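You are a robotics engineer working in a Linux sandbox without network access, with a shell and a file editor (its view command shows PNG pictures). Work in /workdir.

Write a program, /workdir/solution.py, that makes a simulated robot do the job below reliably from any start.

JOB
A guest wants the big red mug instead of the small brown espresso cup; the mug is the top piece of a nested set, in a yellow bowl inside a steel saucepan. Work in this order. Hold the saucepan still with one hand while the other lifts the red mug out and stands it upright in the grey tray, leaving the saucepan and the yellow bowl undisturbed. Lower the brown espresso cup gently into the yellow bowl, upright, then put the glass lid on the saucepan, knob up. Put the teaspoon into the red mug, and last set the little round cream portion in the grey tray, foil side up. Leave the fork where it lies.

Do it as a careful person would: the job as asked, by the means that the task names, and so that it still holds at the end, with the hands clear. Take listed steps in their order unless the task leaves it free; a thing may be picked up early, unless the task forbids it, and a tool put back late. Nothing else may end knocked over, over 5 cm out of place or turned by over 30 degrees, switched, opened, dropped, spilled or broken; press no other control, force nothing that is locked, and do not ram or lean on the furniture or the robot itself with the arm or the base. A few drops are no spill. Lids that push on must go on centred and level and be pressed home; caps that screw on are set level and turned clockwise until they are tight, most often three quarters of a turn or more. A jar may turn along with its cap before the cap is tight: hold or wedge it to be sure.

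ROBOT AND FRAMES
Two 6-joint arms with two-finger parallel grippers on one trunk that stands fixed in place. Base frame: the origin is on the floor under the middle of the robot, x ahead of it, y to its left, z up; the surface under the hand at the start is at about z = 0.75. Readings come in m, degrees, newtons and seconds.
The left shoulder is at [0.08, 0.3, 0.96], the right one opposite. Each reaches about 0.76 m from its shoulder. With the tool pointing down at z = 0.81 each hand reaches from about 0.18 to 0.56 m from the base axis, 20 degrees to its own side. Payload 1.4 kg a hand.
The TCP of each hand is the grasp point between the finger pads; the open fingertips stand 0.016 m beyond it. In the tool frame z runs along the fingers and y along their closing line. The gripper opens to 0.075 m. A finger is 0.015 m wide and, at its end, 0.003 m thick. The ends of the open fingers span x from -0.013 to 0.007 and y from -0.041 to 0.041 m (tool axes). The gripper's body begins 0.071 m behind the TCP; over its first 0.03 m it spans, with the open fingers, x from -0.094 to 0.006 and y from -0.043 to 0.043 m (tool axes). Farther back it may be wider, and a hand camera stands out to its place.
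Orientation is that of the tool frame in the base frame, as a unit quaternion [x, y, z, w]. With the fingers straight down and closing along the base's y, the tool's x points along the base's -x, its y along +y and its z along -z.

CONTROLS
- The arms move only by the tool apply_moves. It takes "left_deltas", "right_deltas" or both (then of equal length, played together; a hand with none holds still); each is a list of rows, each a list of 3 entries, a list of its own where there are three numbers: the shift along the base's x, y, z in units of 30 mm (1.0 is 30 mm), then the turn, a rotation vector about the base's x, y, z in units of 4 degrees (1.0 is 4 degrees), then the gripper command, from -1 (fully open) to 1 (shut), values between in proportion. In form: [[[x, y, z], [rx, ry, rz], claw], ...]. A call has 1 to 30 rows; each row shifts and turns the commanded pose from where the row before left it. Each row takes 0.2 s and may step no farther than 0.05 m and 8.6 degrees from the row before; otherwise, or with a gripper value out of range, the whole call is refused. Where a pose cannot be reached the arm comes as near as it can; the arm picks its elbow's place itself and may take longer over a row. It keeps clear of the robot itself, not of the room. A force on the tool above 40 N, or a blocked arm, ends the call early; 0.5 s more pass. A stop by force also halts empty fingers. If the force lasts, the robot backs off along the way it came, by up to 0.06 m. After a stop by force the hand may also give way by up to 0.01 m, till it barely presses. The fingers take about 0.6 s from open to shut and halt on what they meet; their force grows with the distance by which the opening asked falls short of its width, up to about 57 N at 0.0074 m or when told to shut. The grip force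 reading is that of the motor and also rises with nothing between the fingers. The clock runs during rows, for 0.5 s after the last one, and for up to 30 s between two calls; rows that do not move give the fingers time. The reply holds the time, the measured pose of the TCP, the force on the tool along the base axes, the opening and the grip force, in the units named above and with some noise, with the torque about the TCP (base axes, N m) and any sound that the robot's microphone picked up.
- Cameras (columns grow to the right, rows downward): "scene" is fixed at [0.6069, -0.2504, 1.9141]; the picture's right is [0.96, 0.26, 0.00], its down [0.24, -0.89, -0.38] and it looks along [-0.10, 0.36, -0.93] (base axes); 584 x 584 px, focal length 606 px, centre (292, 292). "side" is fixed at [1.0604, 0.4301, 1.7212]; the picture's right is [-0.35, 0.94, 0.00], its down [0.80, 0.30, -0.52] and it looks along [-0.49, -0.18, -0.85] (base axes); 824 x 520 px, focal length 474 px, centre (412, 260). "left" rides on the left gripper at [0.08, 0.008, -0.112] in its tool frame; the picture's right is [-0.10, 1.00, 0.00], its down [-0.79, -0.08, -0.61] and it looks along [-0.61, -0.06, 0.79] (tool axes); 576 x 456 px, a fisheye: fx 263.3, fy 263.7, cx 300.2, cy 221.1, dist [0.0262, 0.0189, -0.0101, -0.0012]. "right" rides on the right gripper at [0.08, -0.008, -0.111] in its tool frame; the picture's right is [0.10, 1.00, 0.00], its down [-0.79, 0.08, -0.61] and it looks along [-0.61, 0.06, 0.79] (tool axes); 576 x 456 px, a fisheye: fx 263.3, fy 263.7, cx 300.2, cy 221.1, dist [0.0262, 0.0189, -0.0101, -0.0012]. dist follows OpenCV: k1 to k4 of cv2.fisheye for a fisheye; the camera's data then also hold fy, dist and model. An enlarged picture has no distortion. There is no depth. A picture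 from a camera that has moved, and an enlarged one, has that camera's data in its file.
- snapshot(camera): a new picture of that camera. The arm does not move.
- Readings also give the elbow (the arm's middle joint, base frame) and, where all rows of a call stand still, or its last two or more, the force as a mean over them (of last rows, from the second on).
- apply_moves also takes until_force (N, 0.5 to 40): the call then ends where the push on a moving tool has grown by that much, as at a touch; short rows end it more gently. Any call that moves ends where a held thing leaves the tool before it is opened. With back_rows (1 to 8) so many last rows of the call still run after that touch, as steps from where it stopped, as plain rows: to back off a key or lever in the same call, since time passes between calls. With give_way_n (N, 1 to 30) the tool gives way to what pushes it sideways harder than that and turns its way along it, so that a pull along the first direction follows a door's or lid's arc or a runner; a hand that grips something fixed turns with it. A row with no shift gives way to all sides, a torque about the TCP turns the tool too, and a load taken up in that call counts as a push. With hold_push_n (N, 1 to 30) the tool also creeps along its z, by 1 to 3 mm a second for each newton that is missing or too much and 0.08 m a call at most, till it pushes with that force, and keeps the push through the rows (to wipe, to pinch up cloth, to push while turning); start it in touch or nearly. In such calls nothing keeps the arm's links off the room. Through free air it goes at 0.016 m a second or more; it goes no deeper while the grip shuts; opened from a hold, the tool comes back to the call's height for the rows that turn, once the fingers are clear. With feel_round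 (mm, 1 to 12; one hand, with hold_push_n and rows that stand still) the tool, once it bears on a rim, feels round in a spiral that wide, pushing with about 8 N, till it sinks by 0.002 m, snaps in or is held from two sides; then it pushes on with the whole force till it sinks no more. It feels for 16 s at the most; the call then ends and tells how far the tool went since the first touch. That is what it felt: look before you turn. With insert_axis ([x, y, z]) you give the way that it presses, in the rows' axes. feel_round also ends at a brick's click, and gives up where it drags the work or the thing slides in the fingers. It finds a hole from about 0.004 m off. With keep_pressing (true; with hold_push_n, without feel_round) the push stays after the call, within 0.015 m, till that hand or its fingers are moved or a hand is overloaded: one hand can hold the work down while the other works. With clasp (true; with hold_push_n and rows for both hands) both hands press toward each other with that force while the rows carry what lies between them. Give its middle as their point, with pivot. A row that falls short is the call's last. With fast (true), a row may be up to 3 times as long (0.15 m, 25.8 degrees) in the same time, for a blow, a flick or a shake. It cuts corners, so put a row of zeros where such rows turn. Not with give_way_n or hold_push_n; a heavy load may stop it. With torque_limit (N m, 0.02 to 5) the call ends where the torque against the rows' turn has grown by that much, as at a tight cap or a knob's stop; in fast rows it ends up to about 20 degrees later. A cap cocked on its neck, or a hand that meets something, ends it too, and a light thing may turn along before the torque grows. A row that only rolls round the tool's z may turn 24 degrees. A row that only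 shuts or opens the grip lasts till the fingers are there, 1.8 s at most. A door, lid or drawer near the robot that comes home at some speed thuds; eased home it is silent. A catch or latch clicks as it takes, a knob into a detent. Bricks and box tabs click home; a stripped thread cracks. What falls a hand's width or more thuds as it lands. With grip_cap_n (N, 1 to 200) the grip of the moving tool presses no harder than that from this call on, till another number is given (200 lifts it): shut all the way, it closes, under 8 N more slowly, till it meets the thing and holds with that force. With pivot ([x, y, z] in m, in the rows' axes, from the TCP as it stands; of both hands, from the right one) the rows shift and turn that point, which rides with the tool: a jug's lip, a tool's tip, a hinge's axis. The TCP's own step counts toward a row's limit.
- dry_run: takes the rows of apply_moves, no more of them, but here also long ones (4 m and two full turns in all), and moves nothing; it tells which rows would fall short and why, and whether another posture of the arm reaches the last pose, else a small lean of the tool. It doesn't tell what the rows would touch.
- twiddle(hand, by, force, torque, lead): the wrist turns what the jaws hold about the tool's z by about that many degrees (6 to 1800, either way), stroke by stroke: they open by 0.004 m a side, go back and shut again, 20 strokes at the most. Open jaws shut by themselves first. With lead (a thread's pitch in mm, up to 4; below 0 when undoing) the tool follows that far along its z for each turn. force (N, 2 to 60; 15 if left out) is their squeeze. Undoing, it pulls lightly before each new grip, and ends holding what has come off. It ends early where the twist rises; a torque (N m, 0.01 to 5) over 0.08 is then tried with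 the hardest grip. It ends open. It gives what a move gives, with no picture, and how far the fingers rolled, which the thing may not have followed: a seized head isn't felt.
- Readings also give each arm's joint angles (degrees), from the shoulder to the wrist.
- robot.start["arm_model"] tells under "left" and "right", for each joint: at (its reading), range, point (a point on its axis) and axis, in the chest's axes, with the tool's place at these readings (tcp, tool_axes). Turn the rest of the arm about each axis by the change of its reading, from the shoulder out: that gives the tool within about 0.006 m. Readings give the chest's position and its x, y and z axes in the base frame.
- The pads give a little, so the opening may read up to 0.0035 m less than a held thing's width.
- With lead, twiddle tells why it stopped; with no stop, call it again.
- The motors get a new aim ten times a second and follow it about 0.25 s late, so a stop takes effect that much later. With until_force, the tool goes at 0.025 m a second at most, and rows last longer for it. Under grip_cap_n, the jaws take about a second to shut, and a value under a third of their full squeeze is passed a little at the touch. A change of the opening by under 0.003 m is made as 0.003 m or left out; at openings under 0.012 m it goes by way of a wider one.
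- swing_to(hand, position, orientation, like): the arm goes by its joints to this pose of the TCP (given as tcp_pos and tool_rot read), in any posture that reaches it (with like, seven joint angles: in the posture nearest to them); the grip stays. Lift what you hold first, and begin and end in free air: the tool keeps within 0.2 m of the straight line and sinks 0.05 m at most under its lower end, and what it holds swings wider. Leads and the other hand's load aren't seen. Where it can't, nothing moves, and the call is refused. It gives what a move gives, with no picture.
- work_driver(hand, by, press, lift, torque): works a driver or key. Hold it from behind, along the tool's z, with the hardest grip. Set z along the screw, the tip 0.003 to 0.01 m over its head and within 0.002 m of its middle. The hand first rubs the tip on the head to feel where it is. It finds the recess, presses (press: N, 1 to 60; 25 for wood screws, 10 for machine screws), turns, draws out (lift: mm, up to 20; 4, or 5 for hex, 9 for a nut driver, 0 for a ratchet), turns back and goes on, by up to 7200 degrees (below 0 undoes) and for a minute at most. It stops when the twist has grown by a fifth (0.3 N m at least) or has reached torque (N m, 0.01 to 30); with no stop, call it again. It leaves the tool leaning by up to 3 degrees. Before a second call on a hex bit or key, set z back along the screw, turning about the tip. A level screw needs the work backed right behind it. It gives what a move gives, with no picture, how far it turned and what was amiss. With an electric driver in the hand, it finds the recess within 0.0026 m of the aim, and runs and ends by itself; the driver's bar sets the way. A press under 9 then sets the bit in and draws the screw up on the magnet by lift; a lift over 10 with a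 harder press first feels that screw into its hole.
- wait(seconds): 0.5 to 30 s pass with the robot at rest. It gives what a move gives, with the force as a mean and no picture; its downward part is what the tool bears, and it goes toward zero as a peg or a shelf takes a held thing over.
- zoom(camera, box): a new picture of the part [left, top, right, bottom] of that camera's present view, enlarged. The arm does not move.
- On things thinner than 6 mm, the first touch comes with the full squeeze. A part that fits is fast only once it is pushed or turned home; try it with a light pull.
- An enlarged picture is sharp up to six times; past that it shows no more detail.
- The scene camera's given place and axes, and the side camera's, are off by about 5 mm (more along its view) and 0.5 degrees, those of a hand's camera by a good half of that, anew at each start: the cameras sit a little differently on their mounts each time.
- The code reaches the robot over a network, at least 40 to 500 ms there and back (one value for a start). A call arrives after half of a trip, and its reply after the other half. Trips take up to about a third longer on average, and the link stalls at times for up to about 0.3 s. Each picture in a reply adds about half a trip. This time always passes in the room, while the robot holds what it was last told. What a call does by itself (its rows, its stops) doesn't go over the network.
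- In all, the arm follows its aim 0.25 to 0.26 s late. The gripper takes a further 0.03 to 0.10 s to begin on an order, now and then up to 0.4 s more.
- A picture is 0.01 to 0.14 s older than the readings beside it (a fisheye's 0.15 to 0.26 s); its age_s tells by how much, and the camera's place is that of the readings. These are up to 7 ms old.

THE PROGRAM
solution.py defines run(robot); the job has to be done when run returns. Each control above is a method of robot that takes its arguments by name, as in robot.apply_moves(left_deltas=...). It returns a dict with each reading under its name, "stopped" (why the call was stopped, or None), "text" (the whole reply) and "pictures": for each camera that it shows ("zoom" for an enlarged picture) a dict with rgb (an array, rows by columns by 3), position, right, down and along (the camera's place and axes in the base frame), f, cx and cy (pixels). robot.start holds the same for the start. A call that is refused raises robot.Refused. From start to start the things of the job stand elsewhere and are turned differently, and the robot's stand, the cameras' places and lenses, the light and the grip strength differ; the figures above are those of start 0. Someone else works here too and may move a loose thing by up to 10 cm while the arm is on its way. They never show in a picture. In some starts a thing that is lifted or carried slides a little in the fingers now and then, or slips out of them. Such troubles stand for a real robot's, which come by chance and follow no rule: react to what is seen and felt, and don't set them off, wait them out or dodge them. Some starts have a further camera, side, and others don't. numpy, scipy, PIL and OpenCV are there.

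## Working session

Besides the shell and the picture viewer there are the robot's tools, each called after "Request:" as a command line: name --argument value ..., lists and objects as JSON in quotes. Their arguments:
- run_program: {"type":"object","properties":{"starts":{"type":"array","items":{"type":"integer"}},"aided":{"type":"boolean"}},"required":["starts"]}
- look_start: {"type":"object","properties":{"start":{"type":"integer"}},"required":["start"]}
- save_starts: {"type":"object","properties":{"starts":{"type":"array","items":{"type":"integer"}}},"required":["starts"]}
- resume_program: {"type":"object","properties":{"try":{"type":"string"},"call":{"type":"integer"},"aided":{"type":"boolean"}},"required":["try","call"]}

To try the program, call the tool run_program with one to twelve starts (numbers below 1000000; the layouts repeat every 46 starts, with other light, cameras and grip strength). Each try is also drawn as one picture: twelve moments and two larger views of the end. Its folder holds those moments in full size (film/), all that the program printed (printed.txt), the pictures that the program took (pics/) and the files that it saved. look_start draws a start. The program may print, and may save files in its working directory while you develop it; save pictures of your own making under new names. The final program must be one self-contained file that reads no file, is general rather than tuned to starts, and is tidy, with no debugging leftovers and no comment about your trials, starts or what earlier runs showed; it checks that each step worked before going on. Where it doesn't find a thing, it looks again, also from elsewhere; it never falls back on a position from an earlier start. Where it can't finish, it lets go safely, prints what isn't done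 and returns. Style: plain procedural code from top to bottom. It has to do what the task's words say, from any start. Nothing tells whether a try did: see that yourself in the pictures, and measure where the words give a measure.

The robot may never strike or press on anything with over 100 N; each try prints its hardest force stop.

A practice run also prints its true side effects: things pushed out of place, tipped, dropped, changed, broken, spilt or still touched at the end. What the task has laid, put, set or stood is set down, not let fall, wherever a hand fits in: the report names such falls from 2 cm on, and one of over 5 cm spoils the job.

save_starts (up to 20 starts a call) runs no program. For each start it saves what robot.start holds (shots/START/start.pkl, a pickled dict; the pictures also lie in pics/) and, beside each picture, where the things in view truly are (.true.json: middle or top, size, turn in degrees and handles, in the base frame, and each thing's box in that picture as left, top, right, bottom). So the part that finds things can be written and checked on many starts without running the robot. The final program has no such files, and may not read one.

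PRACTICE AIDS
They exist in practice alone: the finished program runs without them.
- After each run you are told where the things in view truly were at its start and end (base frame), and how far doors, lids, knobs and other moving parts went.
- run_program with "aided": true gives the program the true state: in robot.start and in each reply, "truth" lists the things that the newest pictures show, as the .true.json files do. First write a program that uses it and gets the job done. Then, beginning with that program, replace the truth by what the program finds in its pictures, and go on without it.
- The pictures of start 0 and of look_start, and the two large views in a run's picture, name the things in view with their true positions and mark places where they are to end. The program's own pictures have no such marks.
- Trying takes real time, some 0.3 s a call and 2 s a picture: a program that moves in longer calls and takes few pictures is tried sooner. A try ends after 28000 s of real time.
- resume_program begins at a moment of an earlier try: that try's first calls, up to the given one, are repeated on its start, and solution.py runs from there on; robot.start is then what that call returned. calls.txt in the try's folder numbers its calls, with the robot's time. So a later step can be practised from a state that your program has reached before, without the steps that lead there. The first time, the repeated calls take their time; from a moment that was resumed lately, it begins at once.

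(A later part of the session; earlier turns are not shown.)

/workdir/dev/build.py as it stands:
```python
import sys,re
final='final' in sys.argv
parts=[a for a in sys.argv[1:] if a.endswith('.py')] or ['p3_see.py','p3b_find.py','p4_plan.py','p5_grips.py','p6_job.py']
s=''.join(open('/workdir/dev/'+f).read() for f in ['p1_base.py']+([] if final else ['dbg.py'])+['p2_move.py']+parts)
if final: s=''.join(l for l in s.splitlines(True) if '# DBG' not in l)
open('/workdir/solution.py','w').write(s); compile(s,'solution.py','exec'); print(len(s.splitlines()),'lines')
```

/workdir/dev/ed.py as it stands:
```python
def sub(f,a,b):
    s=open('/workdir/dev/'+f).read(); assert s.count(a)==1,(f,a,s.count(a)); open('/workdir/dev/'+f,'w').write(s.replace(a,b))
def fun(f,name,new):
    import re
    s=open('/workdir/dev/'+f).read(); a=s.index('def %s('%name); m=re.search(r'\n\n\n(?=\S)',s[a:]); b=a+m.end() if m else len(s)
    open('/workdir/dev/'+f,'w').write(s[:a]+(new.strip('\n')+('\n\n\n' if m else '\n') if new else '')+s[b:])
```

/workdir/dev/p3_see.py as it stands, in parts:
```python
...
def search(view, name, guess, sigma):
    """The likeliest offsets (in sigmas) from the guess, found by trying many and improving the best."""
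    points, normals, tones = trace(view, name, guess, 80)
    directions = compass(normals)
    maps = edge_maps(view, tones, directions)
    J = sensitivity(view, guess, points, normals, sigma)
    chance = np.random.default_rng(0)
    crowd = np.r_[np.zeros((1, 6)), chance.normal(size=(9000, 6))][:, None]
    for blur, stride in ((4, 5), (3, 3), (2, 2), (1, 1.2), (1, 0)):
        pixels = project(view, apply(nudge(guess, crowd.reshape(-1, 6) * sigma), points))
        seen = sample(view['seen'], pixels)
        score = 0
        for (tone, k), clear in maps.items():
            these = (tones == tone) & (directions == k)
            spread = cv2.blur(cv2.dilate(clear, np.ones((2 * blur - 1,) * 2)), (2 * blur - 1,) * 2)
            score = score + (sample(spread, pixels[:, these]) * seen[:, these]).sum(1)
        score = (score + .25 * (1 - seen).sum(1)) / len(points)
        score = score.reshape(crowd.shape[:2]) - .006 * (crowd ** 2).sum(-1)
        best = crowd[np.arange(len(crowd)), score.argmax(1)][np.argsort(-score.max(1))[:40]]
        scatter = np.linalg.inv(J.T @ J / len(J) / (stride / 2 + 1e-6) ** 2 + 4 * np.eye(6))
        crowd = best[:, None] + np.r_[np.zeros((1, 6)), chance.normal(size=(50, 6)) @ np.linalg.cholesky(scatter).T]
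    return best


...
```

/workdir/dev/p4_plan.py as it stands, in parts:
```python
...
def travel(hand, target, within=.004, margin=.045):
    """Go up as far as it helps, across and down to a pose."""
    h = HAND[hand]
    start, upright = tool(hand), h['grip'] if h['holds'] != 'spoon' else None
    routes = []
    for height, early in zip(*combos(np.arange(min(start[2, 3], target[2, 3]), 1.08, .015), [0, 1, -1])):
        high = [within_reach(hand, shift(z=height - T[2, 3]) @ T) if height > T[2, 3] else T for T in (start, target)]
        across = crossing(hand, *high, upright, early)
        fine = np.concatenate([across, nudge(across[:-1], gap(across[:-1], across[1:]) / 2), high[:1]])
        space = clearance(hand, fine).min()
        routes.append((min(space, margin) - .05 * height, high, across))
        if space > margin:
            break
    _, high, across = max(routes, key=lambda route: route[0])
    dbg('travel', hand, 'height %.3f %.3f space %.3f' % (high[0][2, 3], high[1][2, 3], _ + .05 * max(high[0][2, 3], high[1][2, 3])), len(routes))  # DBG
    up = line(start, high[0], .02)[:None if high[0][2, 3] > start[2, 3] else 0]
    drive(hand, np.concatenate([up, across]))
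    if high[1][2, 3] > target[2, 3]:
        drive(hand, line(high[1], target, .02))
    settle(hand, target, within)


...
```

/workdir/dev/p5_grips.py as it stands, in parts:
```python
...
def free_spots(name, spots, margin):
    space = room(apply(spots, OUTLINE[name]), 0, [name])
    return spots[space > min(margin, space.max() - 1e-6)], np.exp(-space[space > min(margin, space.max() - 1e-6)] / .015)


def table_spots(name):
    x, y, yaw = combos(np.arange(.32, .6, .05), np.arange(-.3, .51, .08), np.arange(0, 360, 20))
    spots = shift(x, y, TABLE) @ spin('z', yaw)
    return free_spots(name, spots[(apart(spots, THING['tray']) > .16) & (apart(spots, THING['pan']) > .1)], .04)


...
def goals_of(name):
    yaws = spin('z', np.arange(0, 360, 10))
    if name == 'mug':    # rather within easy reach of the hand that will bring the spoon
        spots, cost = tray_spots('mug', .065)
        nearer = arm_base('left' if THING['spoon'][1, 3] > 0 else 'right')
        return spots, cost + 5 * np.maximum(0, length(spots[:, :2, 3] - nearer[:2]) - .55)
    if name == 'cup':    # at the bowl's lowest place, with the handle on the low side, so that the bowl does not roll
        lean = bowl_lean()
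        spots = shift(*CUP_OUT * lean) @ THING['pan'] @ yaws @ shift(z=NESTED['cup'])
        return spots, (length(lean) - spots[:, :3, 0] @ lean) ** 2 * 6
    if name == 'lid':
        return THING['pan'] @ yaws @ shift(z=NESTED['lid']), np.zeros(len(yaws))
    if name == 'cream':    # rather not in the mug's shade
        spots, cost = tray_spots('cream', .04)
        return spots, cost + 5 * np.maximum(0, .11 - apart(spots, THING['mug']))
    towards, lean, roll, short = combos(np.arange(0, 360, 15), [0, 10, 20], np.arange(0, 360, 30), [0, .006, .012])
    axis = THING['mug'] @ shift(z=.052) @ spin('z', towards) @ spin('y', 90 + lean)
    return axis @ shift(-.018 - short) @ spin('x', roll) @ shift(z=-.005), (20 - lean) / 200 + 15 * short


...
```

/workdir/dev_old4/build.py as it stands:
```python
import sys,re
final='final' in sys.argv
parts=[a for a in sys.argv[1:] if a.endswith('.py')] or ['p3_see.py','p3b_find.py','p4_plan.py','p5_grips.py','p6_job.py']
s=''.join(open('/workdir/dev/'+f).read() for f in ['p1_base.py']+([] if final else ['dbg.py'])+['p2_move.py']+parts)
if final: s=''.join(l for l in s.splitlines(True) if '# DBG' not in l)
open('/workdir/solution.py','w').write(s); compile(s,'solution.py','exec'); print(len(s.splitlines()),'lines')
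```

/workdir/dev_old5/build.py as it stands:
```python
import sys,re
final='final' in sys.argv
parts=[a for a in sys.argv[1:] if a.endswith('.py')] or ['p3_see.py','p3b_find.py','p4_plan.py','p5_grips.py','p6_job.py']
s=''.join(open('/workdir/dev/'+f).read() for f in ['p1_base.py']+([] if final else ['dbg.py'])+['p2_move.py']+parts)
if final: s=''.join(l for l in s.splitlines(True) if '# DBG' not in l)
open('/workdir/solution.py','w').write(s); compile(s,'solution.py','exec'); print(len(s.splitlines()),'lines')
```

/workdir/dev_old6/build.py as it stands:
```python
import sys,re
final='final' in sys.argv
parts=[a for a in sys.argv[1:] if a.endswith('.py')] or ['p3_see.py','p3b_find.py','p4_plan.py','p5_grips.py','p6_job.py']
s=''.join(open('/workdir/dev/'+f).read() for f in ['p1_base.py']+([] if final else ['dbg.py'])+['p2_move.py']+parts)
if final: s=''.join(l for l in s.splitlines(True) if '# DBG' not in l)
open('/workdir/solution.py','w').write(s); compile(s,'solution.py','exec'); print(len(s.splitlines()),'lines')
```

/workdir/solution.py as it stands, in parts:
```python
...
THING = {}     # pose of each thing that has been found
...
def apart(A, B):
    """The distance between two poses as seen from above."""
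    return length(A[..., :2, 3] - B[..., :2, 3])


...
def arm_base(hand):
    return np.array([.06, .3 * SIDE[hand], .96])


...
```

Request:
run_program --starts '[2044,66,2004,2032,2012,102,2,19]' --aided true

```text
start 2044: the program ran to its end; ended at 514 s after 266 calls; force stops 0; side effects: none; picture: runs/034_start2044/film.png
truly, at the start (base frame, m): saucepan middle [0.367, 0.23, 0.799], turned 180.0 degrees; red mug middle [0.426, 0.23, 0.823], turned -180.0 degrees; spoon tray middle [0.326, -0.146, 0.764], turned -149.0 degrees; yellow bowl middle [0.444, 0.23, 0.785], turned -180.0 degrees; espresso cup middle [0.345, 0.508, 0.78], turned -180.0 degrees; saucepan lid middle [0.764, 0.471, 0.779], turned 16.0 degrees; teaspoon middle [0.211, 0.589, 0.755], turned -82.0 degrees; cream portion middle [0.343, 0.064, 0.759], turned -19.0 degrees; fork middle [0.65, -0.05, 0.756], turned -180.0 degrees
truly, at the end (base frame, m): saucepan middle [0.368, 0.229, 0.799], turned -180.0 degrees; red mug middle [0.345, -0.14, 0.802], turned 151.0 degrees; spoon tray middle [0.326, -0.146, 0.764], turned -149.0 degrees; yellow bowl middle [0.447, 0.232, 0.785], turned -170.0 degrees; espresso cup middle [0.426, 0.243, 0.796], turned 151.0 degrees; saucepan lid middle [0.452, 0.23, 0.866], turned -22.0 degrees; teaspoon middle [0.367, -0.165, 0.817], turned 115.0 degrees; cream portion middle [0.241, -0.114, 0.763], turned -2.0 degrees

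start 66: the program ran to its end; ended at 503 s after 292 calls; force stops 0; side effects: none; picture: runs/034_start66/film.png
truly, at the start (base frame, m): saucepan middle [0.367, 0.23, 0.799], turned 180.0 degrees; red mug middle [0.426, 0.23, 0.823], turned -180.0 degrees; spoon tray middle [0.326, -0.146, 0.764], turned -149.0 degrees; yellow bowl middle [0.444, 0.23, 0.785], turned -180.0 degrees; espresso cup middle [0.345, 0.508, 0.78], turned -180.0 degrees; saucepan lid middle [0.764, 0.471, 0.779], turned 16.0 degrees; teaspoon middle [0.211, 0.589, 0.755], turned -82.0 degrees; cream portion middle [0.343, 0.064, 0.759], turned -19.0 degrees; fork middle [0.65, -0.05, 0.756], turned -180.0 degrees
truly, at the end (base frame, m): saucepan middle [0.371, 0.231, 0.799], turned 180.0 degrees; red mug middle [0.349, -0.136, 0.802], turned 128.0 degrees; spoon tray middle [0.326, -0.146, 0.764], turned -149.0 degrees; yellow bowl middle [0.451, 0.235, 0.785], turned -170.0 degrees; espresso cup middle [0.435, 0.247, 0.795], turned 154.0 degrees; saucepan lid middle [0.452, 0.231, 0.866], turned -23.0 degrees; teaspoon middle [0.374, -0.16, 0.817], turned 135.0 degrees; cream portion middle [0.24, -0.119, 0.763], turned -64.0 degrees
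Trouble: the left hand does not see the cup where it was

start 2004: the program ran to its end; ended at 511 s after 312 calls; force stops 0; side effects: none; picture: runs/034_start2004/film.png
truly, at the start (base frame, m): saucepan middle [0.517, 0.13, 0.799], turned 180.0 degrees; red mug middle [0.576, 0.13, 0.823], turned -180.0 degrees; spoon tray middle [0.557, -0.152, 0.764], turned 90.0 degrees; yellow bowl middle [0.594, 0.13, 0.785], turned -180.0 degrees; espresso cup middle [0.602, 0.354, 0.78], turned 131.0 degrees; saucepan lid middle [0.797, 0.366, 0.779], turned 112.0 degrees; teaspoon middle [0.38, 0.452, 0.755], turned -44.0 degrees; cream portion middle [0.4, -0.096, 0.759], turned 71.0 degrees; fork middle [0.8, -0.15, 0.756], turned -180.0 degrees
truly, at the end (base frame, m): saucepan middle [0.518, 0.13, 0.799], turned 179.0 degrees; red mug middle [0.547, -0.121, 0.802], turned 144.0 degrees; spoon tray middle [0.557, -0.152, 0.764], turned 90.0 degrees; yellow bowl middle [0.608, 0.129, 0.785], turned -176.0 degrees; espresso cup middle [0.605, 0.139, 0.798], turned 124.0 degrees; saucepan lid middle [0.602, 0.13, 0.865], turned 81.0 degrees; teaspoon middle [0.578, -0.15, 0.821], turned 134.0 degrees; cream portion middle [0.492, -0.213, 0.763], turned 43.0 degrees

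start 2032: the program ran to its end; ended at 743 s after 367 calls; force stops 0; side effects: none; picture: runs/034_start2032/film.png
truly, at the start (base frame, m): saucepan middle [0.417, 0.18, 0.799], turned 180.0 degrees; red mug middle [0.476, 0.18, 0.823], turned -180.0 degrees; spoon tray middle [0.458, -0.211, 0.764], turned -178.0 degrees; yellow bowl middle [0.494, 0.18, 0.785], turned -180.0 degrees; espresso cup middle [0.46, 0.436, 0.78], turned 145.0 degrees; saucepan lid middle [0.767, 0.43, 0.779], turned -12.0 degrees; teaspoon middle [0.243, 0.515, 0.755], turned 16.0 degrees; cream portion middle [0.377, -0.011, 0.759], turned 9.0 degrees; fork middle [0.7, -0.1, 0.756], turned -180.0 degrees
truly, at the end (base frame, m): saucepan middle [0.423, 0.18, 0.799], turned 179.0 degrees; red mug middle [0.434, -0.195, 0.802], turned 145.0 degrees; spoon tray middle [0.458, -0.211, 0.764], turned -178.0 degrees; yellow bowl middle [0.501, 0.182, 0.785], turned -175.0 degrees; espresso cup middle [0.489, 0.193, 0.794], turned 133.0 degrees; saucepan lid middle [0.507, 0.178, 0.866], turned -62.0 degrees; teaspoon middle [0.464, -0.218, 0.818], turned 144.0 degrees; cream portion middle [0.521, -0.276, 0.763], turned -49.0 degrees

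start 2012: the program ran to its end; ended at 568 s after 314 calls; force stops 0; side effects: none; picture: runs/034_start2012/film.png
truly, at the start (base frame, m): saucepan middle [0.467, 0.13, 0.799], turned 180.0 degrees; red mug middle [0.526, 0.13, 0.823], turned -180.0 degrees; spoon tray middle [0.501, -0.226, 0.764], turned 83.0 degrees; yellow bowl middle [0.544, 0.13, 0.785], turned -180.0 degrees; espresso cup middle [0.573, 0.456, 0.78], turned -12.0 degrees; saucepan lid middle [0.792, 0.352, 0.779], turned -34.0 degrees; teaspoon middle [0.29, 0.363, 0.755], turned 94.0 degrees; cream portion middle [0.346, -0.011, 0.759], turned -118.0 degrees; fork middle [0.75, -0.15, 0.756], turned -180.0 degrees
truly, at the end (base frame, m): saucepan middle [0.467, 0.131, 0.799], turned 179.0 degrees; red mug middle [0.499, -0.194, 0.802], turned 136.0 degrees; spoon tray middle [0.501, -0.226, 0.764], turned 83.0 degrees; yellow bowl middle [0.544, 0.132, 0.785], turned -176.0 degrees; espresso cup middle [0.543, 0.126, 0.798], turned -59.0 degrees; saucepan lid middle [0.551, 0.131, 0.865], turned -53.0 degrees; teaspoon middle [0.523, -0.225, 0.819], turned 132.0 degrees; cream portion middle [0.43, -0.276, 0.763], turned 176.0 degrees

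start 102: the program ran to its end; ended at 569 s after 297 calls; force stops 0; side effects: none; picture: runs/034_start102/film.png
truly, at the start (base frame, m): saucepan middle [0.467, 0.13, 0.799], turned 180.0 degrees; red mug middle [0.526, 0.13, 0.823], turned -180.0 degrees; spoon tray middle [0.431, -0.281, 0.764], turned 89.0 degrees; yellow bowl middle [0.544, 0.13, 0.785], turned -180.0 degrees; espresso cup middle [0.337, 0.435, 0.78], turned 173.0 degrees; saucepan lid middle [0.666, 0.362, 0.779], turned 30.0 degrees; teaspoon middle [0.447, 0.357, 0.755], turned -117.0 degrees; cream portion middle [0.268, -0.059, 0.759], turned 90.0 degrees; fork middle [0.75, -0.15, 0.756], turned -180.0 degrees
truly, at the end (base frame, m): saucepan middle [0.471, 0.132, 0.799], turned 179.0 degrees; red mug middle [0.419, -0.252, 0.802], turned 149.0 degrees; spoon tray middle [0.431, -0.281, 0.764], turned 89.0 degrees; yellow bowl middle [0.549, 0.133, 0.785], turned -175.0 degrees; espresso cup middle [0.529, 0.145, 0.795], turned 155.0 degrees; saucepan lid middle [0.553, 0.13, 0.866], turned -2.0 degrees; teaspoon middle [0.444, -0.277, 0.817], turned 118.0 degrees; cream portion middle [0.364, -0.339, 0.763], turned 0.0 degrees
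Trouble: the left hand does not see the lid where it was

start 2: the program ran to its end; ended at 561 s after 274 calls; force stops 0; side effects: none; picture: runs/034_start2/film.png
truly, at the start (base frame, m): saucepan middle [0.517, 0.13, 0.799], turned 180.0 degrees; red mug middle [0.576, 0.13, 0.823], turned -180.0 degrees; spoon tray middle [0.514, -0.22, 0.764], turned -5.0 degrees; yellow bowl middle [0.594, 0.13, 0.785], turned -180.0 degrees; espresso cup middle [0.448, 0.441, 0.78], turned -1.0 degrees; saucepan lid middle [0.661, 0.394, 0.779], turned 97.0 degrees; teaspoon middle [0.312, 0.439, 0.755], turned 139.0 degrees; cream portion middle [0.343, -0.058, 0.759], turned 58.0 degrees; fork middle [0.8, -0.15, 0.756], turned -180.0 degrees
truly, at the end (base frame, m): saucepan middle [0.517, 0.131, 0.799], turned 179.0 degrees; red mug middle [0.525, -0.183, 0.802], turned 145.0 degrees; spoon tray middle [0.514, -0.22, 0.764], turned -5.0 degrees; yellow bowl middle [0.606, 0.131, 0.786], turned -174.0 degrees; espresso cup middle [0.62, 0.129, 0.797], turned -32.0 degrees; saucepan lid middle [0.601, 0.128, 0.865], turned 75.0 degrees; teaspoon middle [0.554, -0.206, 0.818], turned 125.0 degrees; cream portion middle [0.48, -0.287, 0.763], turned -51.0 degrees

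start 19: the program ran to its end; ended at 597 s after 334 calls; force stops 0; side effects: none; picture: runs/034_start19/film.png
truly, at the start (base frame, m): saucepan middle [0.467, 0.18, 0.799], turned 180.0 degrees; red mug middle [0.526, 0.18, 0.823], turned -180.0 degrees; spoon tray middle [0.41, -0.235, 0.764], turned 107.0 degrees; yellow bowl middle [0.544, 0.18, 0.785], turned -180.0 degrees; espresso cup middle [0.462, 0.354, 0.78], turned 0.0 degrees; saucepan lid middle [0.68, 0.422, 0.779], turned -62.0 degrees; teaspoon middle [0.294, 0.465, 0.755], turned 21.0 degrees; cream portion middle [0.248, 0.092, 0.759], turned 27.0 degrees; fork middle [0.75, -0.1, 0.756], turned -180.0 degrees
truly, at the end (base frame, m): saucepan middle [0.467, 0.18, 0.799], turned 179.0 degrees; red mug middle [0.398, -0.207, 0.802], turned 155.0 degrees; spoon tray middle [0.41, -0.235, 0.764], turned 107.0 degrees; yellow bowl middle [0.552, 0.185, 0.784], turned 168.0 degrees; espresso cup middle [0.556, 0.217, 0.793], turned 65.0 degrees; saucepan lid middle [0.551, 0.178, 0.866], turned -84.0 degrees; teaspoon middle [0.431, -0.233, 0.82], turned 160.0 degrees; cream portion middle [0.364, -0.313, 0.763], turned -58.0 degrees
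Trouble: the left hand does not see the spoon where it was
```

```bash
cd /workdir; wc -l solution.py; for s in 2032 66 102 2004 2; do echo "== $s"; grep -E '=====|truth|lid off|TROUBLE|touched' runs/034_start$s/dbg.txt | cut -c1-210 | sed -n '1,24p' | grep -v 'cream\|spoon'; done
```

```text
1556 solution.py
== 2032
[19 16s] ===== mug
[68 154s] touched early 1.9 [-0.8, 0.2, 1.5]
[86 185s] truth  | mug [ 0.449 -0.207  0.754] y146 t0 | bowl [0.495 0.183 0.754] y-174 t15
[86 185s] ===== cup
[116 253s] touched early 9.4 [-3.6, 0.5, 6.4]
[129 270s] truth  | cup [0.491 0.185 0.765] y133 t12
[129 270s] ===== lid
[154 329s] touched early 8.4 [-4.2, 2.0, 1.7]
[155 329s] lid off [10.  -2.5  0. ]
[155 329s] truth  | lid [0.509 0.178 0.839] y-52 t2 | pan [0.506 0.179 0.75 ] y179 t0
[160 339s] touched early 1.2 [-0.4, 0.5, -0.1]
[161 339s] lid off [ 5.  -0.3  0. ]
[161 339s] truth  | lid [0.505 0.18  0.84 ] y-52 t0
[166 348s] touched early 0.6 [1.8, -0.4, 0.3]
[167 348s] lid off [ 4.2 -1.   0. ]
[167 348s] truth  | lid [0.503 0.18  0.841] y-52 t1
[171 356s] touched early 1.7 [0.8, -0.1, -0.1]
[172 356s] lid off [ 1.9 -0.1  0. ]
[172 356s] truth  | lid [0.501 0.181 0.842] y-52 t1
[184 374s] truth  | lid [0.501 0.18  0.84 ] y-52 t3 | cup [0.498 0.183 0.764] y133 t12 | bowl [0.501 0.182 0.754] y-175 t16
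[184 374s] ===== lid
[212 446s] touched early -2.7 [-2.7, -0.3, 3.4]
[213 446s] lid off [1.2 0.2 0. ]
[213 446s] truth  | lid [0.507 0.178 0.837] y-62 t1
== 66
[19 15s] ===== mug
[68 123s] touched early 2.8 [3.1, -0.3, -0.2]
[86 151s] truth  | mug [ 0.361 -0.151  0.754] y128 t0 | bowl [0.445 0.233 0.754] y-170 t13
[86 151s] ===== cup
[94 168s] TROUBLE the left hand does not see the cup where it was
[107 179s] truth  | cup [0.398 0.544 0.75 ] y178 t0
[107 179s] ===== cup
[137 237s] touched early 6.3 [-1.9, 1.1, 8.6]
[150 252s] truth  | cup [0.443 0.24  0.766] y154 t7 | bowl [0.447 0.235 0.754] y-169 t14
[150 252s] ===== lid
[176 304s] touched early 8.2 [-2.9, 0.9, 4.3]
[177 304s] lid off [ 7.  -0.7  0. ]
[177 304s] truth  | lid [0.456 0.23  0.839] y-24 t1 | pan [0.454 0.231 0.75 ] y180 t0
[183 313s] touched early -1.3 [1.1, -0.4, 0.8]
[184 313s] lid off [ 3.  -0.1  0. ]
[184 313s] truth  | lid [0.452 0.231 0.837] y-23 t1
[196 328s] truth  | cup [0.447 0.241 0.765] y154 t7 | bowl [0.451 0.235 0.754] y-170 t14
[211 351s] touched early -11.9 [-0.4, 1.1, 5.9]
[220 360s] touched early -2.0 [0.7, 1.4, 6.2]
[279 476s] touched early 2.4 [-0.5, -0.1, 5.3]
== 102
[19 15s] ===== mug
[68 138s] touched early 1.8 [0.5, -0.2, 0.2]
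[86 166s] truth  | mug [ 0.436 -0.262  0.754] y149 t0 | bowl [0.545 0.133 0.754] y-173 t14
[86 166s] ===== cup
[116 223s] touched early 4.3 [-6.5, 1.8, 3.8]
[129 239s] truth  | cup [0.538 0.138 0.766] y156 t4
[129 239s] ===== lid
[136 258s] TROUBLE the left hand does not see the lid where it was
[150 272s] truth  | lid [0.745 0.305 0.75 ] y27 t0
[150 272s] ===== lid
[178 325s] touched early 9.2 [-3.8, 0.4, 4.3]
[179 325s] lid off [ 8.2 -1.5  0. ]
[179 325s] truth  | lid [0.558 0.129 0.84 ] y-2 t2 | pan [0.554 0.131 0.75 ] y179 t0
[185 334s] touched early -0.1 [-3.1, 1.1, 0.0]
[186 334s] lid off [ 1.5 -0.   0. ]
[186 334s] truth  | lid [0.552 0.13  0.839] y-2 t1
[198 350s] truth  | lid [0.553 0.13  0.837] y-2 t0 | cup [0.541 0.14  0.765] y155 t7 | bowl [0.549 0.133 0.754] y-175 t15
[218 398s] touched early -13.2 [-1.8, -1.0, 5.7]
[227 406s] touched early -1.8 [-3.0, -1.4, 5.8]
[285 534s] touched early 0.2 [1.2, -0.4, 8.7]
== 2004
[20 15s] ===== mug
[70 129s] touched early 3.1 [1.7, 0.9, 0.7]
[88 158s] truth  | mug [ 0.563 -0.133  0.754] y144 t0 | bowl [0.595 0.133 0.754] y-174 t14
[88 158s] ===== cup
[119 214s] touched early 9.2 [-0.1, -0.2, 4.8]
[132 230s] truth  | cup [0.613 0.128 0.768] y125 t5 | bowl [0.607 0.129 0.754] y-175 t10
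[132 230s] ===== lid
[163 278s] truth  | lid [0.735 0.36  0.75 ] y112 t0
[163 278s] ===== lid
[199 336s] touched early -3.0 [-0.1, 0.7, 2.9]
[200 336s] lid off [1.2 0.4 0. ]
[200 336s] truth  | lid [0.602 0.13  0.836] y81 t0
[229 378s] touched early -13.2 [-1.2, 1.0, 9.4]
[236 384s] touched early -1.7 [-1.1, 0.0, 6.1]
[300 491s] touched early 1.6 [4.9, -0.2, 4.4]
== 2
[19 16s] ===== mug
[67 143s] touched early 3.1 [2.0, 1.0, 0.8]
[85 176s] truth  | mug [ 0.54  -0.196  0.754] y146 t0 | bowl [0.596 0.132 0.754] y-174 t15
[85 176s] ===== cup
[114 246s] touched early 9.5 [-5.1, 1.2, 4.5]
[127 264s] truth  | cup [0.609 0.136 0.767] y-31 t4 | bowl [0.606 0.131 0.755] y-174 t9
[127 264s] ===== lid
[162 338s] touched early -4.9 [1.5, -0.6, 0.0]
[163 338s] lid off [ 0.1 -0.1  0. ]
[163 338s] truth  | lid [0.601 0.128 0.837] y75 t0
[192 393s] touched early -13.5 [1.9, -2.0, 9.5]
[201 405s] touched early -2.2 [-1.7, -1.0, 8.0]
[262 537s] touched early 0.4 [1.8, -0.3, 4.7]
```

```bash
cd /workdir; python3 - <<'E'
exec(open('/workdir/dev/ed.py').read())
sub('p3_see.py',"(1, 1.2), (1, 0)):","(1, 1.2), (1, 1)):")
sub('p3_see.py',"(stride / 2 + 1e-6) ** 2","(stride / 2) ** 2")
sub('p5_grips.py',"arm_base('left' if THING['spoon'][1, 3] > 0 else 'right')","arm_base('left' if THING.get('spoon', THING['tray'])[1, 3] > 0 else 'right')")
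sub('p4_plan.py',"np.arange(min(start[2, 3], target[2, 3]), 1.08, .015)","np.arange(min(start[2, 3], target[2, 3], 1.07), 1.08, .015)")
sub('p5_grips.py',"""    return free_spots(name, spots[(apart(spots, THING['tray']) > .16) & (apart(spots, THING['pan']) > .1)], .04)
""","""    for vessel, radius in (('tray', .16), ('pan', .1)):
        if vessel in THING:
            spots = spots[apart(spots, THING[vessel]) > radius]
    return free_spots(name, spots, .04)
""")
sub('p5_grips.py',"""    return spots[space > min(margin, space.max() - 1e-6)], np.exp(-space[space > min(margin, space.max() - 1e-6)] / .015)
""","""    free = space >= min(margin, space.max())
    return spots[free], np.exp(-space[free] / .015)
""")
E
python3 dev/build.py final; grep -n 'dbg\|DBG' solution.py; python3 - <<'E'
import ast,re
s=open('/workdir/solution.py').read(); t=ast.parse(s)
names=[n.name for n in t.body if isinstance(n,(ast.FunctionDef,ast.ClassDef))]+[x.id for n in t.body if isinstance(n,ast.Assign) for tg in n.targets for x in ast.walk(tg) if isinstance(x,ast.Name)]
print('unused',[n for n in names if len(re.findall(r'\b%s\b'%n,s))<2]); print('longest line',max(map(len,s.splitlines())))
E
```

```text
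1458 lines
unused []
longest line 125
```

Request:
run_program --starts '[2993,2996,2997,3000,3001,3004,3005,3008,3010,3013,3018,3026]'

```text
start 2993: the program ran to its end; ended at 509 s after 284 calls; force stops 0; side effects: none; picture: runs/035_start2993/film.png
truly, at the start (base frame, m): saucepan middle [0.467, 0.13, 0.799], turned 180.0 degrees; red mug middle [0.526, 0.13, 0.823], turned -180.0 degrees; spoon tray middle [0.526, -0.116, 0.764], turned 3.0 degrees; yellow bowl middle [0.544, 0.13, 0.785], turned -180.0 degrees; espresso cup middle [0.468, 0.314, 0.78], turned -88.0 degrees; saucepan lid middle [0.804, 0.316, 0.779], turned 28.0 degrees; teaspoon middle [0.242, 0.351, 0.755], turned 118.0 degrees; cream portion middle [0.309, -0.086, 0.759], turned -32.0 degrees; fork middle [0.75, -0.15, 0.756], turned -180.0 degrees
truly, at the end (base frame, m): saucepan middle [0.468, 0.13, 0.799], turned 179.0 degrees; red mug middle [0.529, -0.081, 0.802], turned 147.0 degrees; spoon tray middle [0.526, -0.116, 0.764], turned 3.0 degrees; yellow bowl middle [0.546, 0.133, 0.785], turned -174.0 degrees; espresso cup middle [0.525, 0.138, 0.796], turned -179.0 degrees; saucepan lid middle [0.552, 0.129, 0.866], turned 0.0 degrees; teaspoon middle [0.561, -0.098, 0.818], turned 146.0 degrees; cream portion middle [0.47, -0.186, 0.763], turned -104.0 degrees

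start 2996: the program ran to its end; ended at 533 s after 294 calls; force stops 0; side effects: none; picture: runs/035_start2996/film.png
truly, at the start (base frame, m): saucepan middle [0.467, 0.13, 0.799], turned 180.0 degrees; red mug middle [0.526, 0.13, 0.823], turned -180.0 degrees; spoon tray middle [0.456, -0.189, 0.764], turned -5.0 degrees; yellow bowl middle [0.544, 0.13, 0.785], turned -180.0 degrees; espresso cup middle [0.529, 0.393, 0.78], turned 23.0 degrees; saucepan lid middle [0.785, 0.337, 0.779], turned -10.0 degrees; teaspoon middle [0.351, 0.434, 0.755], turned -23.0 degrees; cream portion middle [0.251, 0.085, 0.759], turned -76.0 degrees; fork middle [0.75, -0.15, 0.756], turned -180.0 degrees
truly, at the end (base frame, m): saucepan middle [0.47, 0.128, 0.799], turned -180.0 degrees; red mug middle [0.48, -0.159, 0.802], turned 125.0 degrees; spoon tray middle [0.456, -0.189, 0.764], turned -6.0 degrees; yellow bowl middle [0.549, 0.131, 0.785], turned -172.0 degrees; espresso cup middle [0.547, 0.145, 0.797], turned 50.0 degrees; saucepan lid middle [0.552, 0.129, 0.866], turned -40.0 degrees; teaspoon middle [0.505, -0.187, 0.819], turned 139.0 degrees; cream portion middle [0.402, -0.216, 0.763], turned -162.0 degrees
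Trouble: the left hand does not see the cup where it was

start 2997: the program ran to its end; ended at 516 s after 308 calls; force stops 0; side effects: none; picture: runs/035_start2997/film.png
truly, at the start (base frame, m): saucepan middle [0.467, 0.13, 0.799], turned 180.0 degrees; red mug middle [0.526, 0.13, 0.823], turned -180.0 degrees; spoon tray middle [0.401, -0.267, 0.764], turned 77.0 degrees; yellow bowl middle [0.544, 0.13, 0.785], turned -180.0 degrees; espresso cup middle [0.528, 0.362, 0.78], turned -8.0 degrees; saucepan lid middle [0.789, 0.391, 0.779], turned -168.0 degrees; teaspoon middle [0.375, 0.385, 0.755], turned 77.0 degrees; cream portion middle [0.316, -0.053, 0.759], turned 150.0 degrees; fork middle [0.75, -0.15, 0.756], turned -180.0 degrees
truly, at the end (base frame, m): saucepan middle [0.467, 0.13, 0.799], turned 180.0 degrees; red mug middle [0.404, -0.232, 0.802], turned 123.0 degrees; spoon tray middle [0.401, -0.267, 0.764], turned 77.0 degrees; yellow bowl middle [0.55, 0.134, 0.785], turned 155.0 degrees; espresso cup middle [0.561, 0.158, 0.795], turned 39.0 degrees; saucepan lid middle [0.55, 0.13, 0.865], turned 161.0 degrees; teaspoon middle [0.418, -0.262, 0.816], turned 114.0 degrees; cream portion middle [0.324, -0.309, 0.763], turned 62.0 degrees

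start 3000: the program ran to its end; ended at 848 s after 384 calls; force stops 0; side effects: none; picture: runs/035_start3000/film.png
truly, at the start (base frame, m): saucepan middle [0.467, 0.13, 0.799], turned 180.0 degrees; red mug middle [0.526, 0.13, 0.823], turned -180.0 degrees; spoon tray middle [0.431, -0.281, 0.764], turned 89.0 degrees; yellow bowl middle [0.544, 0.13, 0.785], turned -180.0 degrees; espresso cup middle [0.337, 0.435, 0.78], turned 173.0 degrees; saucepan lid middle [0.666, 0.362, 0.779], turned 30.0 degrees; teaspoon middle [0.447, 0.357, 0.755], turned -117.0 degrees; cream portion middle [0.268, -0.059, 0.759], turned 90.0 degrees; fork middle [0.75, -0.15, 0.756], turned -180.0 degrees
truly, at the end (base frame, m): saucepan middle [0.467, 0.131, 0.799], turned 179.0 degrees; red mug middle [0.426, -0.253, 0.802], turned 151.0 degrees; spoon tray middle [0.431, -0.281, 0.764], turned 89.0 degrees; yellow bowl middle [0.55, 0.124, 0.784], turned -161.0 degrees; espresso cup middle [0.585, 0.124, 0.792], turned 34.0 degrees; saucepan lid middle [0.55, 0.131, 0.866], turned 12.0 degrees; teaspoon middle [0.389, 0.073, 0.755], turned -24.0 degrees; cream portion middle [0.268, -0.059, 0.759], turned 90.0 degrees
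Trouble: stopped in row 6 (right hand): the held thing left the tool; the commanded pose is now the measured one
Trouble: stopped in row 6 (right hand): the held thing left the tool; the commanded pose is now the measured one
Trouble: stopped in row 7 (right hand): the held thing left the tool; the commanded pose is now the measured one
Trouble: stopped in row 28 (left hand): the held thing left the tool; the commanded pose is now the measured one
Trouble: the left hand has no way to the spoon
Trouble: the left hand has no way to the spoon
Trouble: the left hand has no way to the spoon
Trouble: the left hand has no way to the spoon
Trouble: the left hand has no way to the spoon
Trouble: the left hand has no way to the spoon
Trouble: the left hand has no way to the spoon
Not done: put the teaspoon into the mug
Not done: set the cream portion in the tray

start 3001: the program ran to its end; ended at 554 s after 344 calls; force stops 0; side effects: none; picture: runs/035_start3001/film.png
truly, at the start (base frame, m): saucepan middle [0.467, 0.13, 0.799], turned 180.0 degrees; red mug middle [0.526, 0.13, 0.823], turned -180.0 degrees; spoon tray middle [0.516, -0.3, 0.764], turned -175.0 degrees; yellow bowl middle [0.544, 0.13, 0.785], turned -180.0 degrees; espresso cup middle [0.386, 0.433, 0.78], turned -168.0 degrees; saucepan lid middle [0.783, 0.362, 0.779], turned 158.0 degrees; teaspoon middle [0.313, 0.322, 0.755], turned 148.0 degrees; cream portion middle [0.258, -0.036, 0.759], turned 116.0 degrees; fork middle [0.75, -0.15, 0.756], turned -180.0 degrees
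truly, at the end (base frame, m): saucepan middle [0.47, 0.126, 0.799], turned -179.0 degrees; red mug middle [0.524, -0.264, 0.802], turned 156.0 degrees; spoon tray middle [0.516, -0.301, 0.764], turned -175.0 degrees; yellow bowl middle [0.55, 0.132, 0.785], turned -171.0 degrees; espresso cup middle [0.532, 0.144, 0.796], turned 157.0 degrees; saucepan lid middle [0.552, 0.127, 0.865], turned 126.0 degrees; teaspoon middle [0.558, -0.294, 0.823], turned 126.0 degrees; cream portion middle [0.468, -0.373, 0.763], turned 10.0 degrees
Trouble: the left hand does not see the cup where it was

start 3004: the program ran to its end; ended at 471 s after 277 calls; force stops 0; side effects: none; picture: runs/035_start3004/film.png
truly, at the start (base frame, m): saucepan middle [0.467, 0.13, 0.799], turned 180.0 degrees; red mug middle [0.526, 0.13, 0.823], turned -180.0 degrees; spoon tray middle [0.473, -0.266, 0.764], turned -78.0 degrees; yellow bowl middle [0.544, 0.13, 0.785], turned -180.0 degrees; espresso cup middle [0.564, 0.435, 0.78], turned -176.0 degrees; saucepan lid middle [0.767, 0.275, 0.779], turned -19.0 degrees; teaspoon middle [0.292, 0.303, 0.755], turned -71.0 degrees; cream portion middle [0.334, -0.067, 0.759], turned -31.0 degrees; fork middle [0.75, -0.15, 0.756], turned -180.0 degrees
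truly, at the end (base frame, m): saucepan middle [0.471, 0.131, 0.799], turned 179.0 degrees; red mug middle [0.456, -0.24, 0.802], turned 155.0 degrees; spoon tray middle [0.473, -0.266, 0.764], turned -78.0 degrees; yellow bowl middle [0.549, 0.133, 0.785], turned -175.0 degrees; espresso cup middle [0.533, 0.144, 0.795], turned 144.0 degrees; saucepan lid middle [0.553, 0.13, 0.865], turned -39.0 degrees; teaspoon middle [0.483, -0.258, 0.816], turned 129.0 degrees; cream portion middle [0.421, -0.338, 0.763], turned -78.0 degrees

start 3005: the program ran to its end; ended at 574 s after 308 calls; force stops 0; side effects: none; picture: runs/035_start3005/film.png
truly, at the start (base frame, m): saucepan middle [0.467, 0.13, 0.799], turned 180.0 degrees; red mug middle [0.526, 0.13, 0.823], turned -180.0 degrees; spoon tray middle [0.48, -0.235, 0.764], turned -12.0 degrees; yellow bowl middle [0.544, 0.13, 0.785], turned -180.0 degrees; espresso cup middle [0.455, 0.363, 0.78], turned 7.0 degrees; saucepan lid middle [0.773, 0.313, 0.779], turned -23.0 degrees; teaspoon middle [0.333, 0.396, 0.755], turned -66.0 degrees; cream portion middle [0.283, -0.105, 0.759], turned 21.0 degrees; fork middle [0.75, -0.15, 0.756], turned -180.0 degrees
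truly, at the end (base frame, m): saucepan middle [0.467, 0.13, 0.799], turned -180.0 degrees; red mug middle [0.491, -0.202, 0.802], turned 148.0 degrees; spoon tray middle [0.48, -0.235, 0.764], turned -12.0 degrees; yellow bowl middle [0.555, 0.127, 0.785], turned -172.0 degrees; espresso cup middle [0.579, 0.119, 0.797], turned -20.0 degrees; saucepan lid middle [0.551, 0.13, 0.865], turned -53.0 degrees; teaspoon middle [0.52, -0.223, 0.817], turned 128.0 degrees; cream portion middle [0.413, -0.289, 0.763], turned -74.0 degrees
Trouble: stopped in row 1 (right hand): the held thing left the tool; the commanded pose is now the measured one
Trouble: the right hand does not see the cream where it was

start 3008: the program ran to its end; ended at 534 s after 286 calls; force stops 0; side effects: none; picture: runs/035_start3008/film.png
truly, at the start (base frame, m): saucepan middle [0.517, 0.18, 0.799], turned 180.0 degrees; red mug middle [0.576, 0.18, 0.823], turned -180.0 degrees; spoon tray middle [0.536, -0.125, 0.764], turned 160.0 degrees; yellow bowl middle [0.594, 0.18, 0.785], turned -180.0 degrees; espresso cup middle [0.545, 0.436, 0.78], turned -124.0 degrees; saucepan lid middle [0.74, 0.412, 0.779], turned 158.0 degrees; teaspoon middle [0.314, 0.499, 0.755], turned -55.0 degrees; cream portion middle [0.316, -0.06, 0.759], turned 144.0 degrees; fork middle [0.8, -0.1, 0.756], turned -180.0 degrees
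truly, at the end (base frame, m): saucepan middle [0.517, 0.18, 0.799], turned 180.0 degrees; red mug middle [0.547, -0.102, 0.802], turned 173.0 degrees; spoon tray middle [0.536, -0.125, 0.764], turned 160.0 degrees; yellow bowl middle [0.597, 0.185, 0.785], turned -171.0 degrees; espresso cup middle [0.584, 0.197, 0.795], turned 156.0 degrees; saucepan lid middle [0.601, 0.18, 0.865], turned 128.0 degrees; teaspoon middle [0.577, -0.115, 0.817], turned 138.0 degrees; cream portion middle [0.487, -0.181, 0.763], turned 137.0 degrees
Trouble: the right hand does not see the cream where it was

start 3010: the program ran to its end; ended at 484 s after 286 calls; force stops 0; side effects: none; picture: runs/035_start3010/film.png
truly, at the start (base frame, m): saucepan middle [0.367, 0.23, 0.799], turned 180.0 degrees; red mug middle [0.426, 0.23, 0.823], turned -180.0 degrees; spoon tray middle [0.326, -0.146, 0.764], turned -149.0 degrees; yellow bowl middle [0.444, 0.23, 0.785], turned -180.0 degrees; espresso cup middle [0.345, 0.508, 0.78], turned -180.0 degrees; saucepan lid middle [0.764, 0.471, 0.779], turned 16.0 degrees; teaspoon middle [0.211, 0.589, 0.755], turned -82.0 degrees; cream portion middle [0.343, 0.064, 0.759], turned -19.0 degrees; fork middle [0.65, -0.05, 0.756], turned -180.0 degrees
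truly, at the end (base frame, m): saucepan middle [0.374, 0.229, 0.799], turned 180.0 degrees; red mug middle [0.326, -0.137, 0.802], turned 166.0 degrees; spoon tray middle [0.329, -0.147, 0.764], turned -148.0 degrees; yellow bowl middle [0.452, 0.229, 0.785], turned -169.0 degrees; espresso cup middle [0.435, 0.235, 0.795], turned 162.0 degrees; saucepan lid middle [0.456, 0.229, 0.865], turned -23.0 degrees; teaspoon middle [0.353, -0.158, 0.818], turned 142.0 degrees; cream portion middle [0.32, -0.243, 0.763], turned -2.0 degrees
Trouble: the left hand does not see the spoon where it was

start 3013: the program ran to its end; ended at 710 s after 371 calls; force stops 0; side effects: none; picture: runs/035_start3013/film.png
truly, at the start (base frame, m): saucepan middle [0.467, 0.13, 0.799], turned 180.0 degrees; red mug middle [0.526, 0.13, 0.823], turned -180.0 degrees; spoon tray middle [0.466, -0.259, 0.764], turned 177.0 degrees; yellow bowl middle [0.544, 0.13, 0.785], turned -180.0 degrees; espresso cup middle [0.533, 0.347, 0.78], turned -160.0 degrees; saucepan lid middle [0.804, 0.329, 0.779], turned 95.0 degrees; teaspoon middle [0.356, 0.303, 0.755], turned -59.0 degrees; cream portion middle [0.289, -0.031, 0.759], turned -161.0 degrees; fork middle [0.75, -0.15, 0.756], turned -180.0 degrees
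truly, at the end (base frame, m): saucepan middle [0.467, 0.129, 0.799], turned -180.0 degrees; red mug middle [0.479, -0.224, 0.802], turned 134.0 degrees; spoon tray middle [0.466, -0.259, 0.764], turned 177.0 degrees; yellow bowl middle [0.55, 0.134, 0.784], turned 171.0 degrees; espresso cup middle [0.54, 0.162, 0.792], turned 115.0 degrees; saucepan lid middle [0.551, 0.13, 0.866], turned 64.0 degrees; teaspoon middle [0.507, -0.25, 0.819], turned 138.0 degrees; cream portion middle [0.407, -0.325, 0.763], turned 87.0 degrees
Trouble: the lid is not between the fingers
Trouble: the lid is not between the fingers

start 3018: the program ran to its end; ended at 731 s after 374 calls; force stops 0; side effects: none; picture: runs/035_start3018/film.png
truly, at the start (base frame, m): saucepan middle [0.467, 0.13, 0.799], turned 180.0 degrees; red mug middle [0.526, 0.13, 0.823], turned -180.0 degrees; spoon tray middle [0.558, -0.303, 0.764], turned 3.0 degrees; yellow bowl middle [0.544, 0.13, 0.785], turned -180.0 degrees; espresso cup middle [0.563, 0.331, 0.78], turned 108.0 degrees; saucepan lid middle [0.725, 0.338, 0.779], turned -93.0 degrees; teaspoon middle [0.274, 0.346, 0.755], turned -73.0 degrees; cream portion middle [0.256, 0.109, 0.759], turned -20.0 degrees; fork middle [0.75, -0.15, 0.756], turned -180.0 degrees
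truly, at the end (base frame, m): saucepan middle [0.466, 0.131, 0.799], turned 180.0 degrees; red mug middle [0.534, -0.282, 0.802], turned 117.0 degrees; spoon tray middle [0.558, -0.303, 0.764], turned 3.0 degrees; yellow bowl middle [0.545, 0.131, 0.784], turned -178.0 degrees; espresso cup middle [0.519, 0.145, 0.792], turned 123.0 degrees; saucepan lid middle [0.551, 0.131, 0.866], turned -122.0 degrees; teaspoon middle [0.537, -0.283, 0.819], turned -51.0 degrees; cream portion middle [0.504, -0.373, 0.763], turned -135.0 degrees

start 3026: the program ran to its end; ended at 491 s after 299 calls; force stops 0; side effects: none; picture: runs/035_start3026/film.png
truly, at the start (base frame, m): saucepan middle [0.467, 0.13, 0.799], turned 180.0 degrees; red mug middle [0.526, 0.13, 0.823], turned -180.0 degrees; spoon tray middle [0.523, -0.245, 0.764], turned -171.0 degrees; yellow bowl middle [0.544, 0.13, 0.785], turned -180.0 degrees; espresso cup middle [0.51, 0.395, 0.78], turned -172.0 degrees; saucepan lid middle [0.808, 0.362, 0.779], turned 55.0 degrees; teaspoon middle [0.269, 0.48, 0.755], turned -47.0 degrees; cream portion middle [0.255, -0.012, 0.759], turned 40.0 degrees; fork middle [0.75, -0.15, 0.756], turned -180.0 degrees
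truly, at the end (base frame, m): saucepan middle [0.466, 0.131, 0.799], turned 179.0 degrees; red mug middle [0.525, -0.208, 0.802], turned 151.0 degrees; spoon tray middle [0.523, -0.245, 0.764], turned -171.0 degrees; yellow bowl middle [0.544, 0.131, 0.785], turned -179.0 degrees; espresso cup middle [0.526, 0.132, 0.795], turned -180.0 degrees; saucepan lid middle [0.55, 0.131, 0.866], turned 22.0 degrees; teaspoon middle [0.562, -0.224, 0.819], turned 163.0 degrees; cream portion middle [0.47, -0.288, 0.763], turned -66.0 degrees
```

```bash
cd /workdir; cp solution.py banked_035.py; ls runs/035_start3000/pics | grep -v json | tail -14 | tr '\n' ' '
```

```text
410_zoom.png 413_zoom.png 414_zoom.png 415_zoom.png 416_zoom.png 417_zoom.png 418_zoom.png 419_zoom.png 422_zoom.png 423_zoom.png 425_zoom.png 426_zoom.png 427_zoom.png 428_zoom.png 
```

View /workdir/runs/035_start3000/film.png

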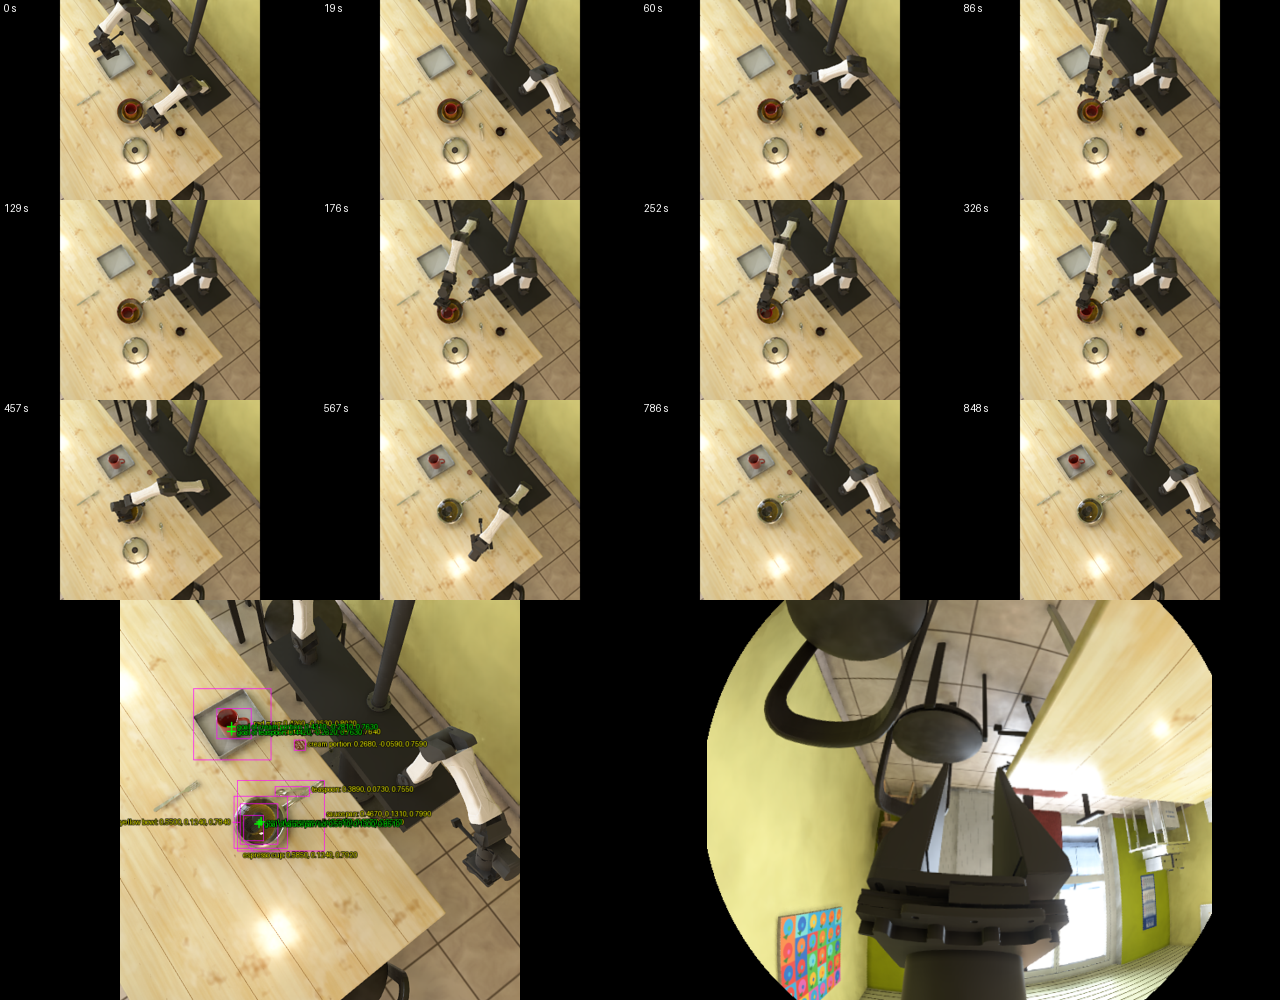

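```bash
cd /workdir; python3 dev/build.py; cat dev/x_drop.py
```

```text
1560 lines


class Dropper:
    """Practice fixture: opens the jaws once per thing, some rows after the grip, to exercise the recoveries."""
    def __init__(self, robot):
        self.robot, self.start, self.Refused = robot, robot.start, robot.Refused
        rng = np.random.default_rng(int(abs(robot.start['left_tcp_pos'][0] * 3 + robot.start['right_tcp_pos'][1] * 7) * 1e4))
        self.left = {n: int(rng.integers(*r)) for n, r in DROPS.items()}
    def __getattr__(self, name):
        return getattr(self.robot, name)
    def apply_moves(self, **a):
        for hand in SIDE:
            name, rows = HAND[hand]['holds'], a.get(hand + '_deltas')
            if rows and name in self.left:
                if len(rows) < self.left[name]:
                    self.left[name] -= len(rows)
                else:
                    k = self.left.pop(name)
                    rest = [[r[0], r[1], -1. if name != 'mug' else .4] for r in rows[k:k + 3]]
                    self.robot.apply_moves(**{hand + '_deltas': rows[:k] + rest + [[[0, 0, 0], [0, 0, 0], -1. if name != 'mug' else .4]] * 2})
                    reply = dict(self.robot.apply_moves(**{hand + '_deltas': [[[0, 0, 0], [0, 0, 0], 1.]]}))
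                    reply['stopped'] = 'test drop of the ' + name
                    return reply
        return self.robot.apply_moves(**a)


_run = run
def run(robot):
    for name in list(STEPS):
        if name not in KEEP: del STEPS[name]
    _run(Dropper(robot))
```

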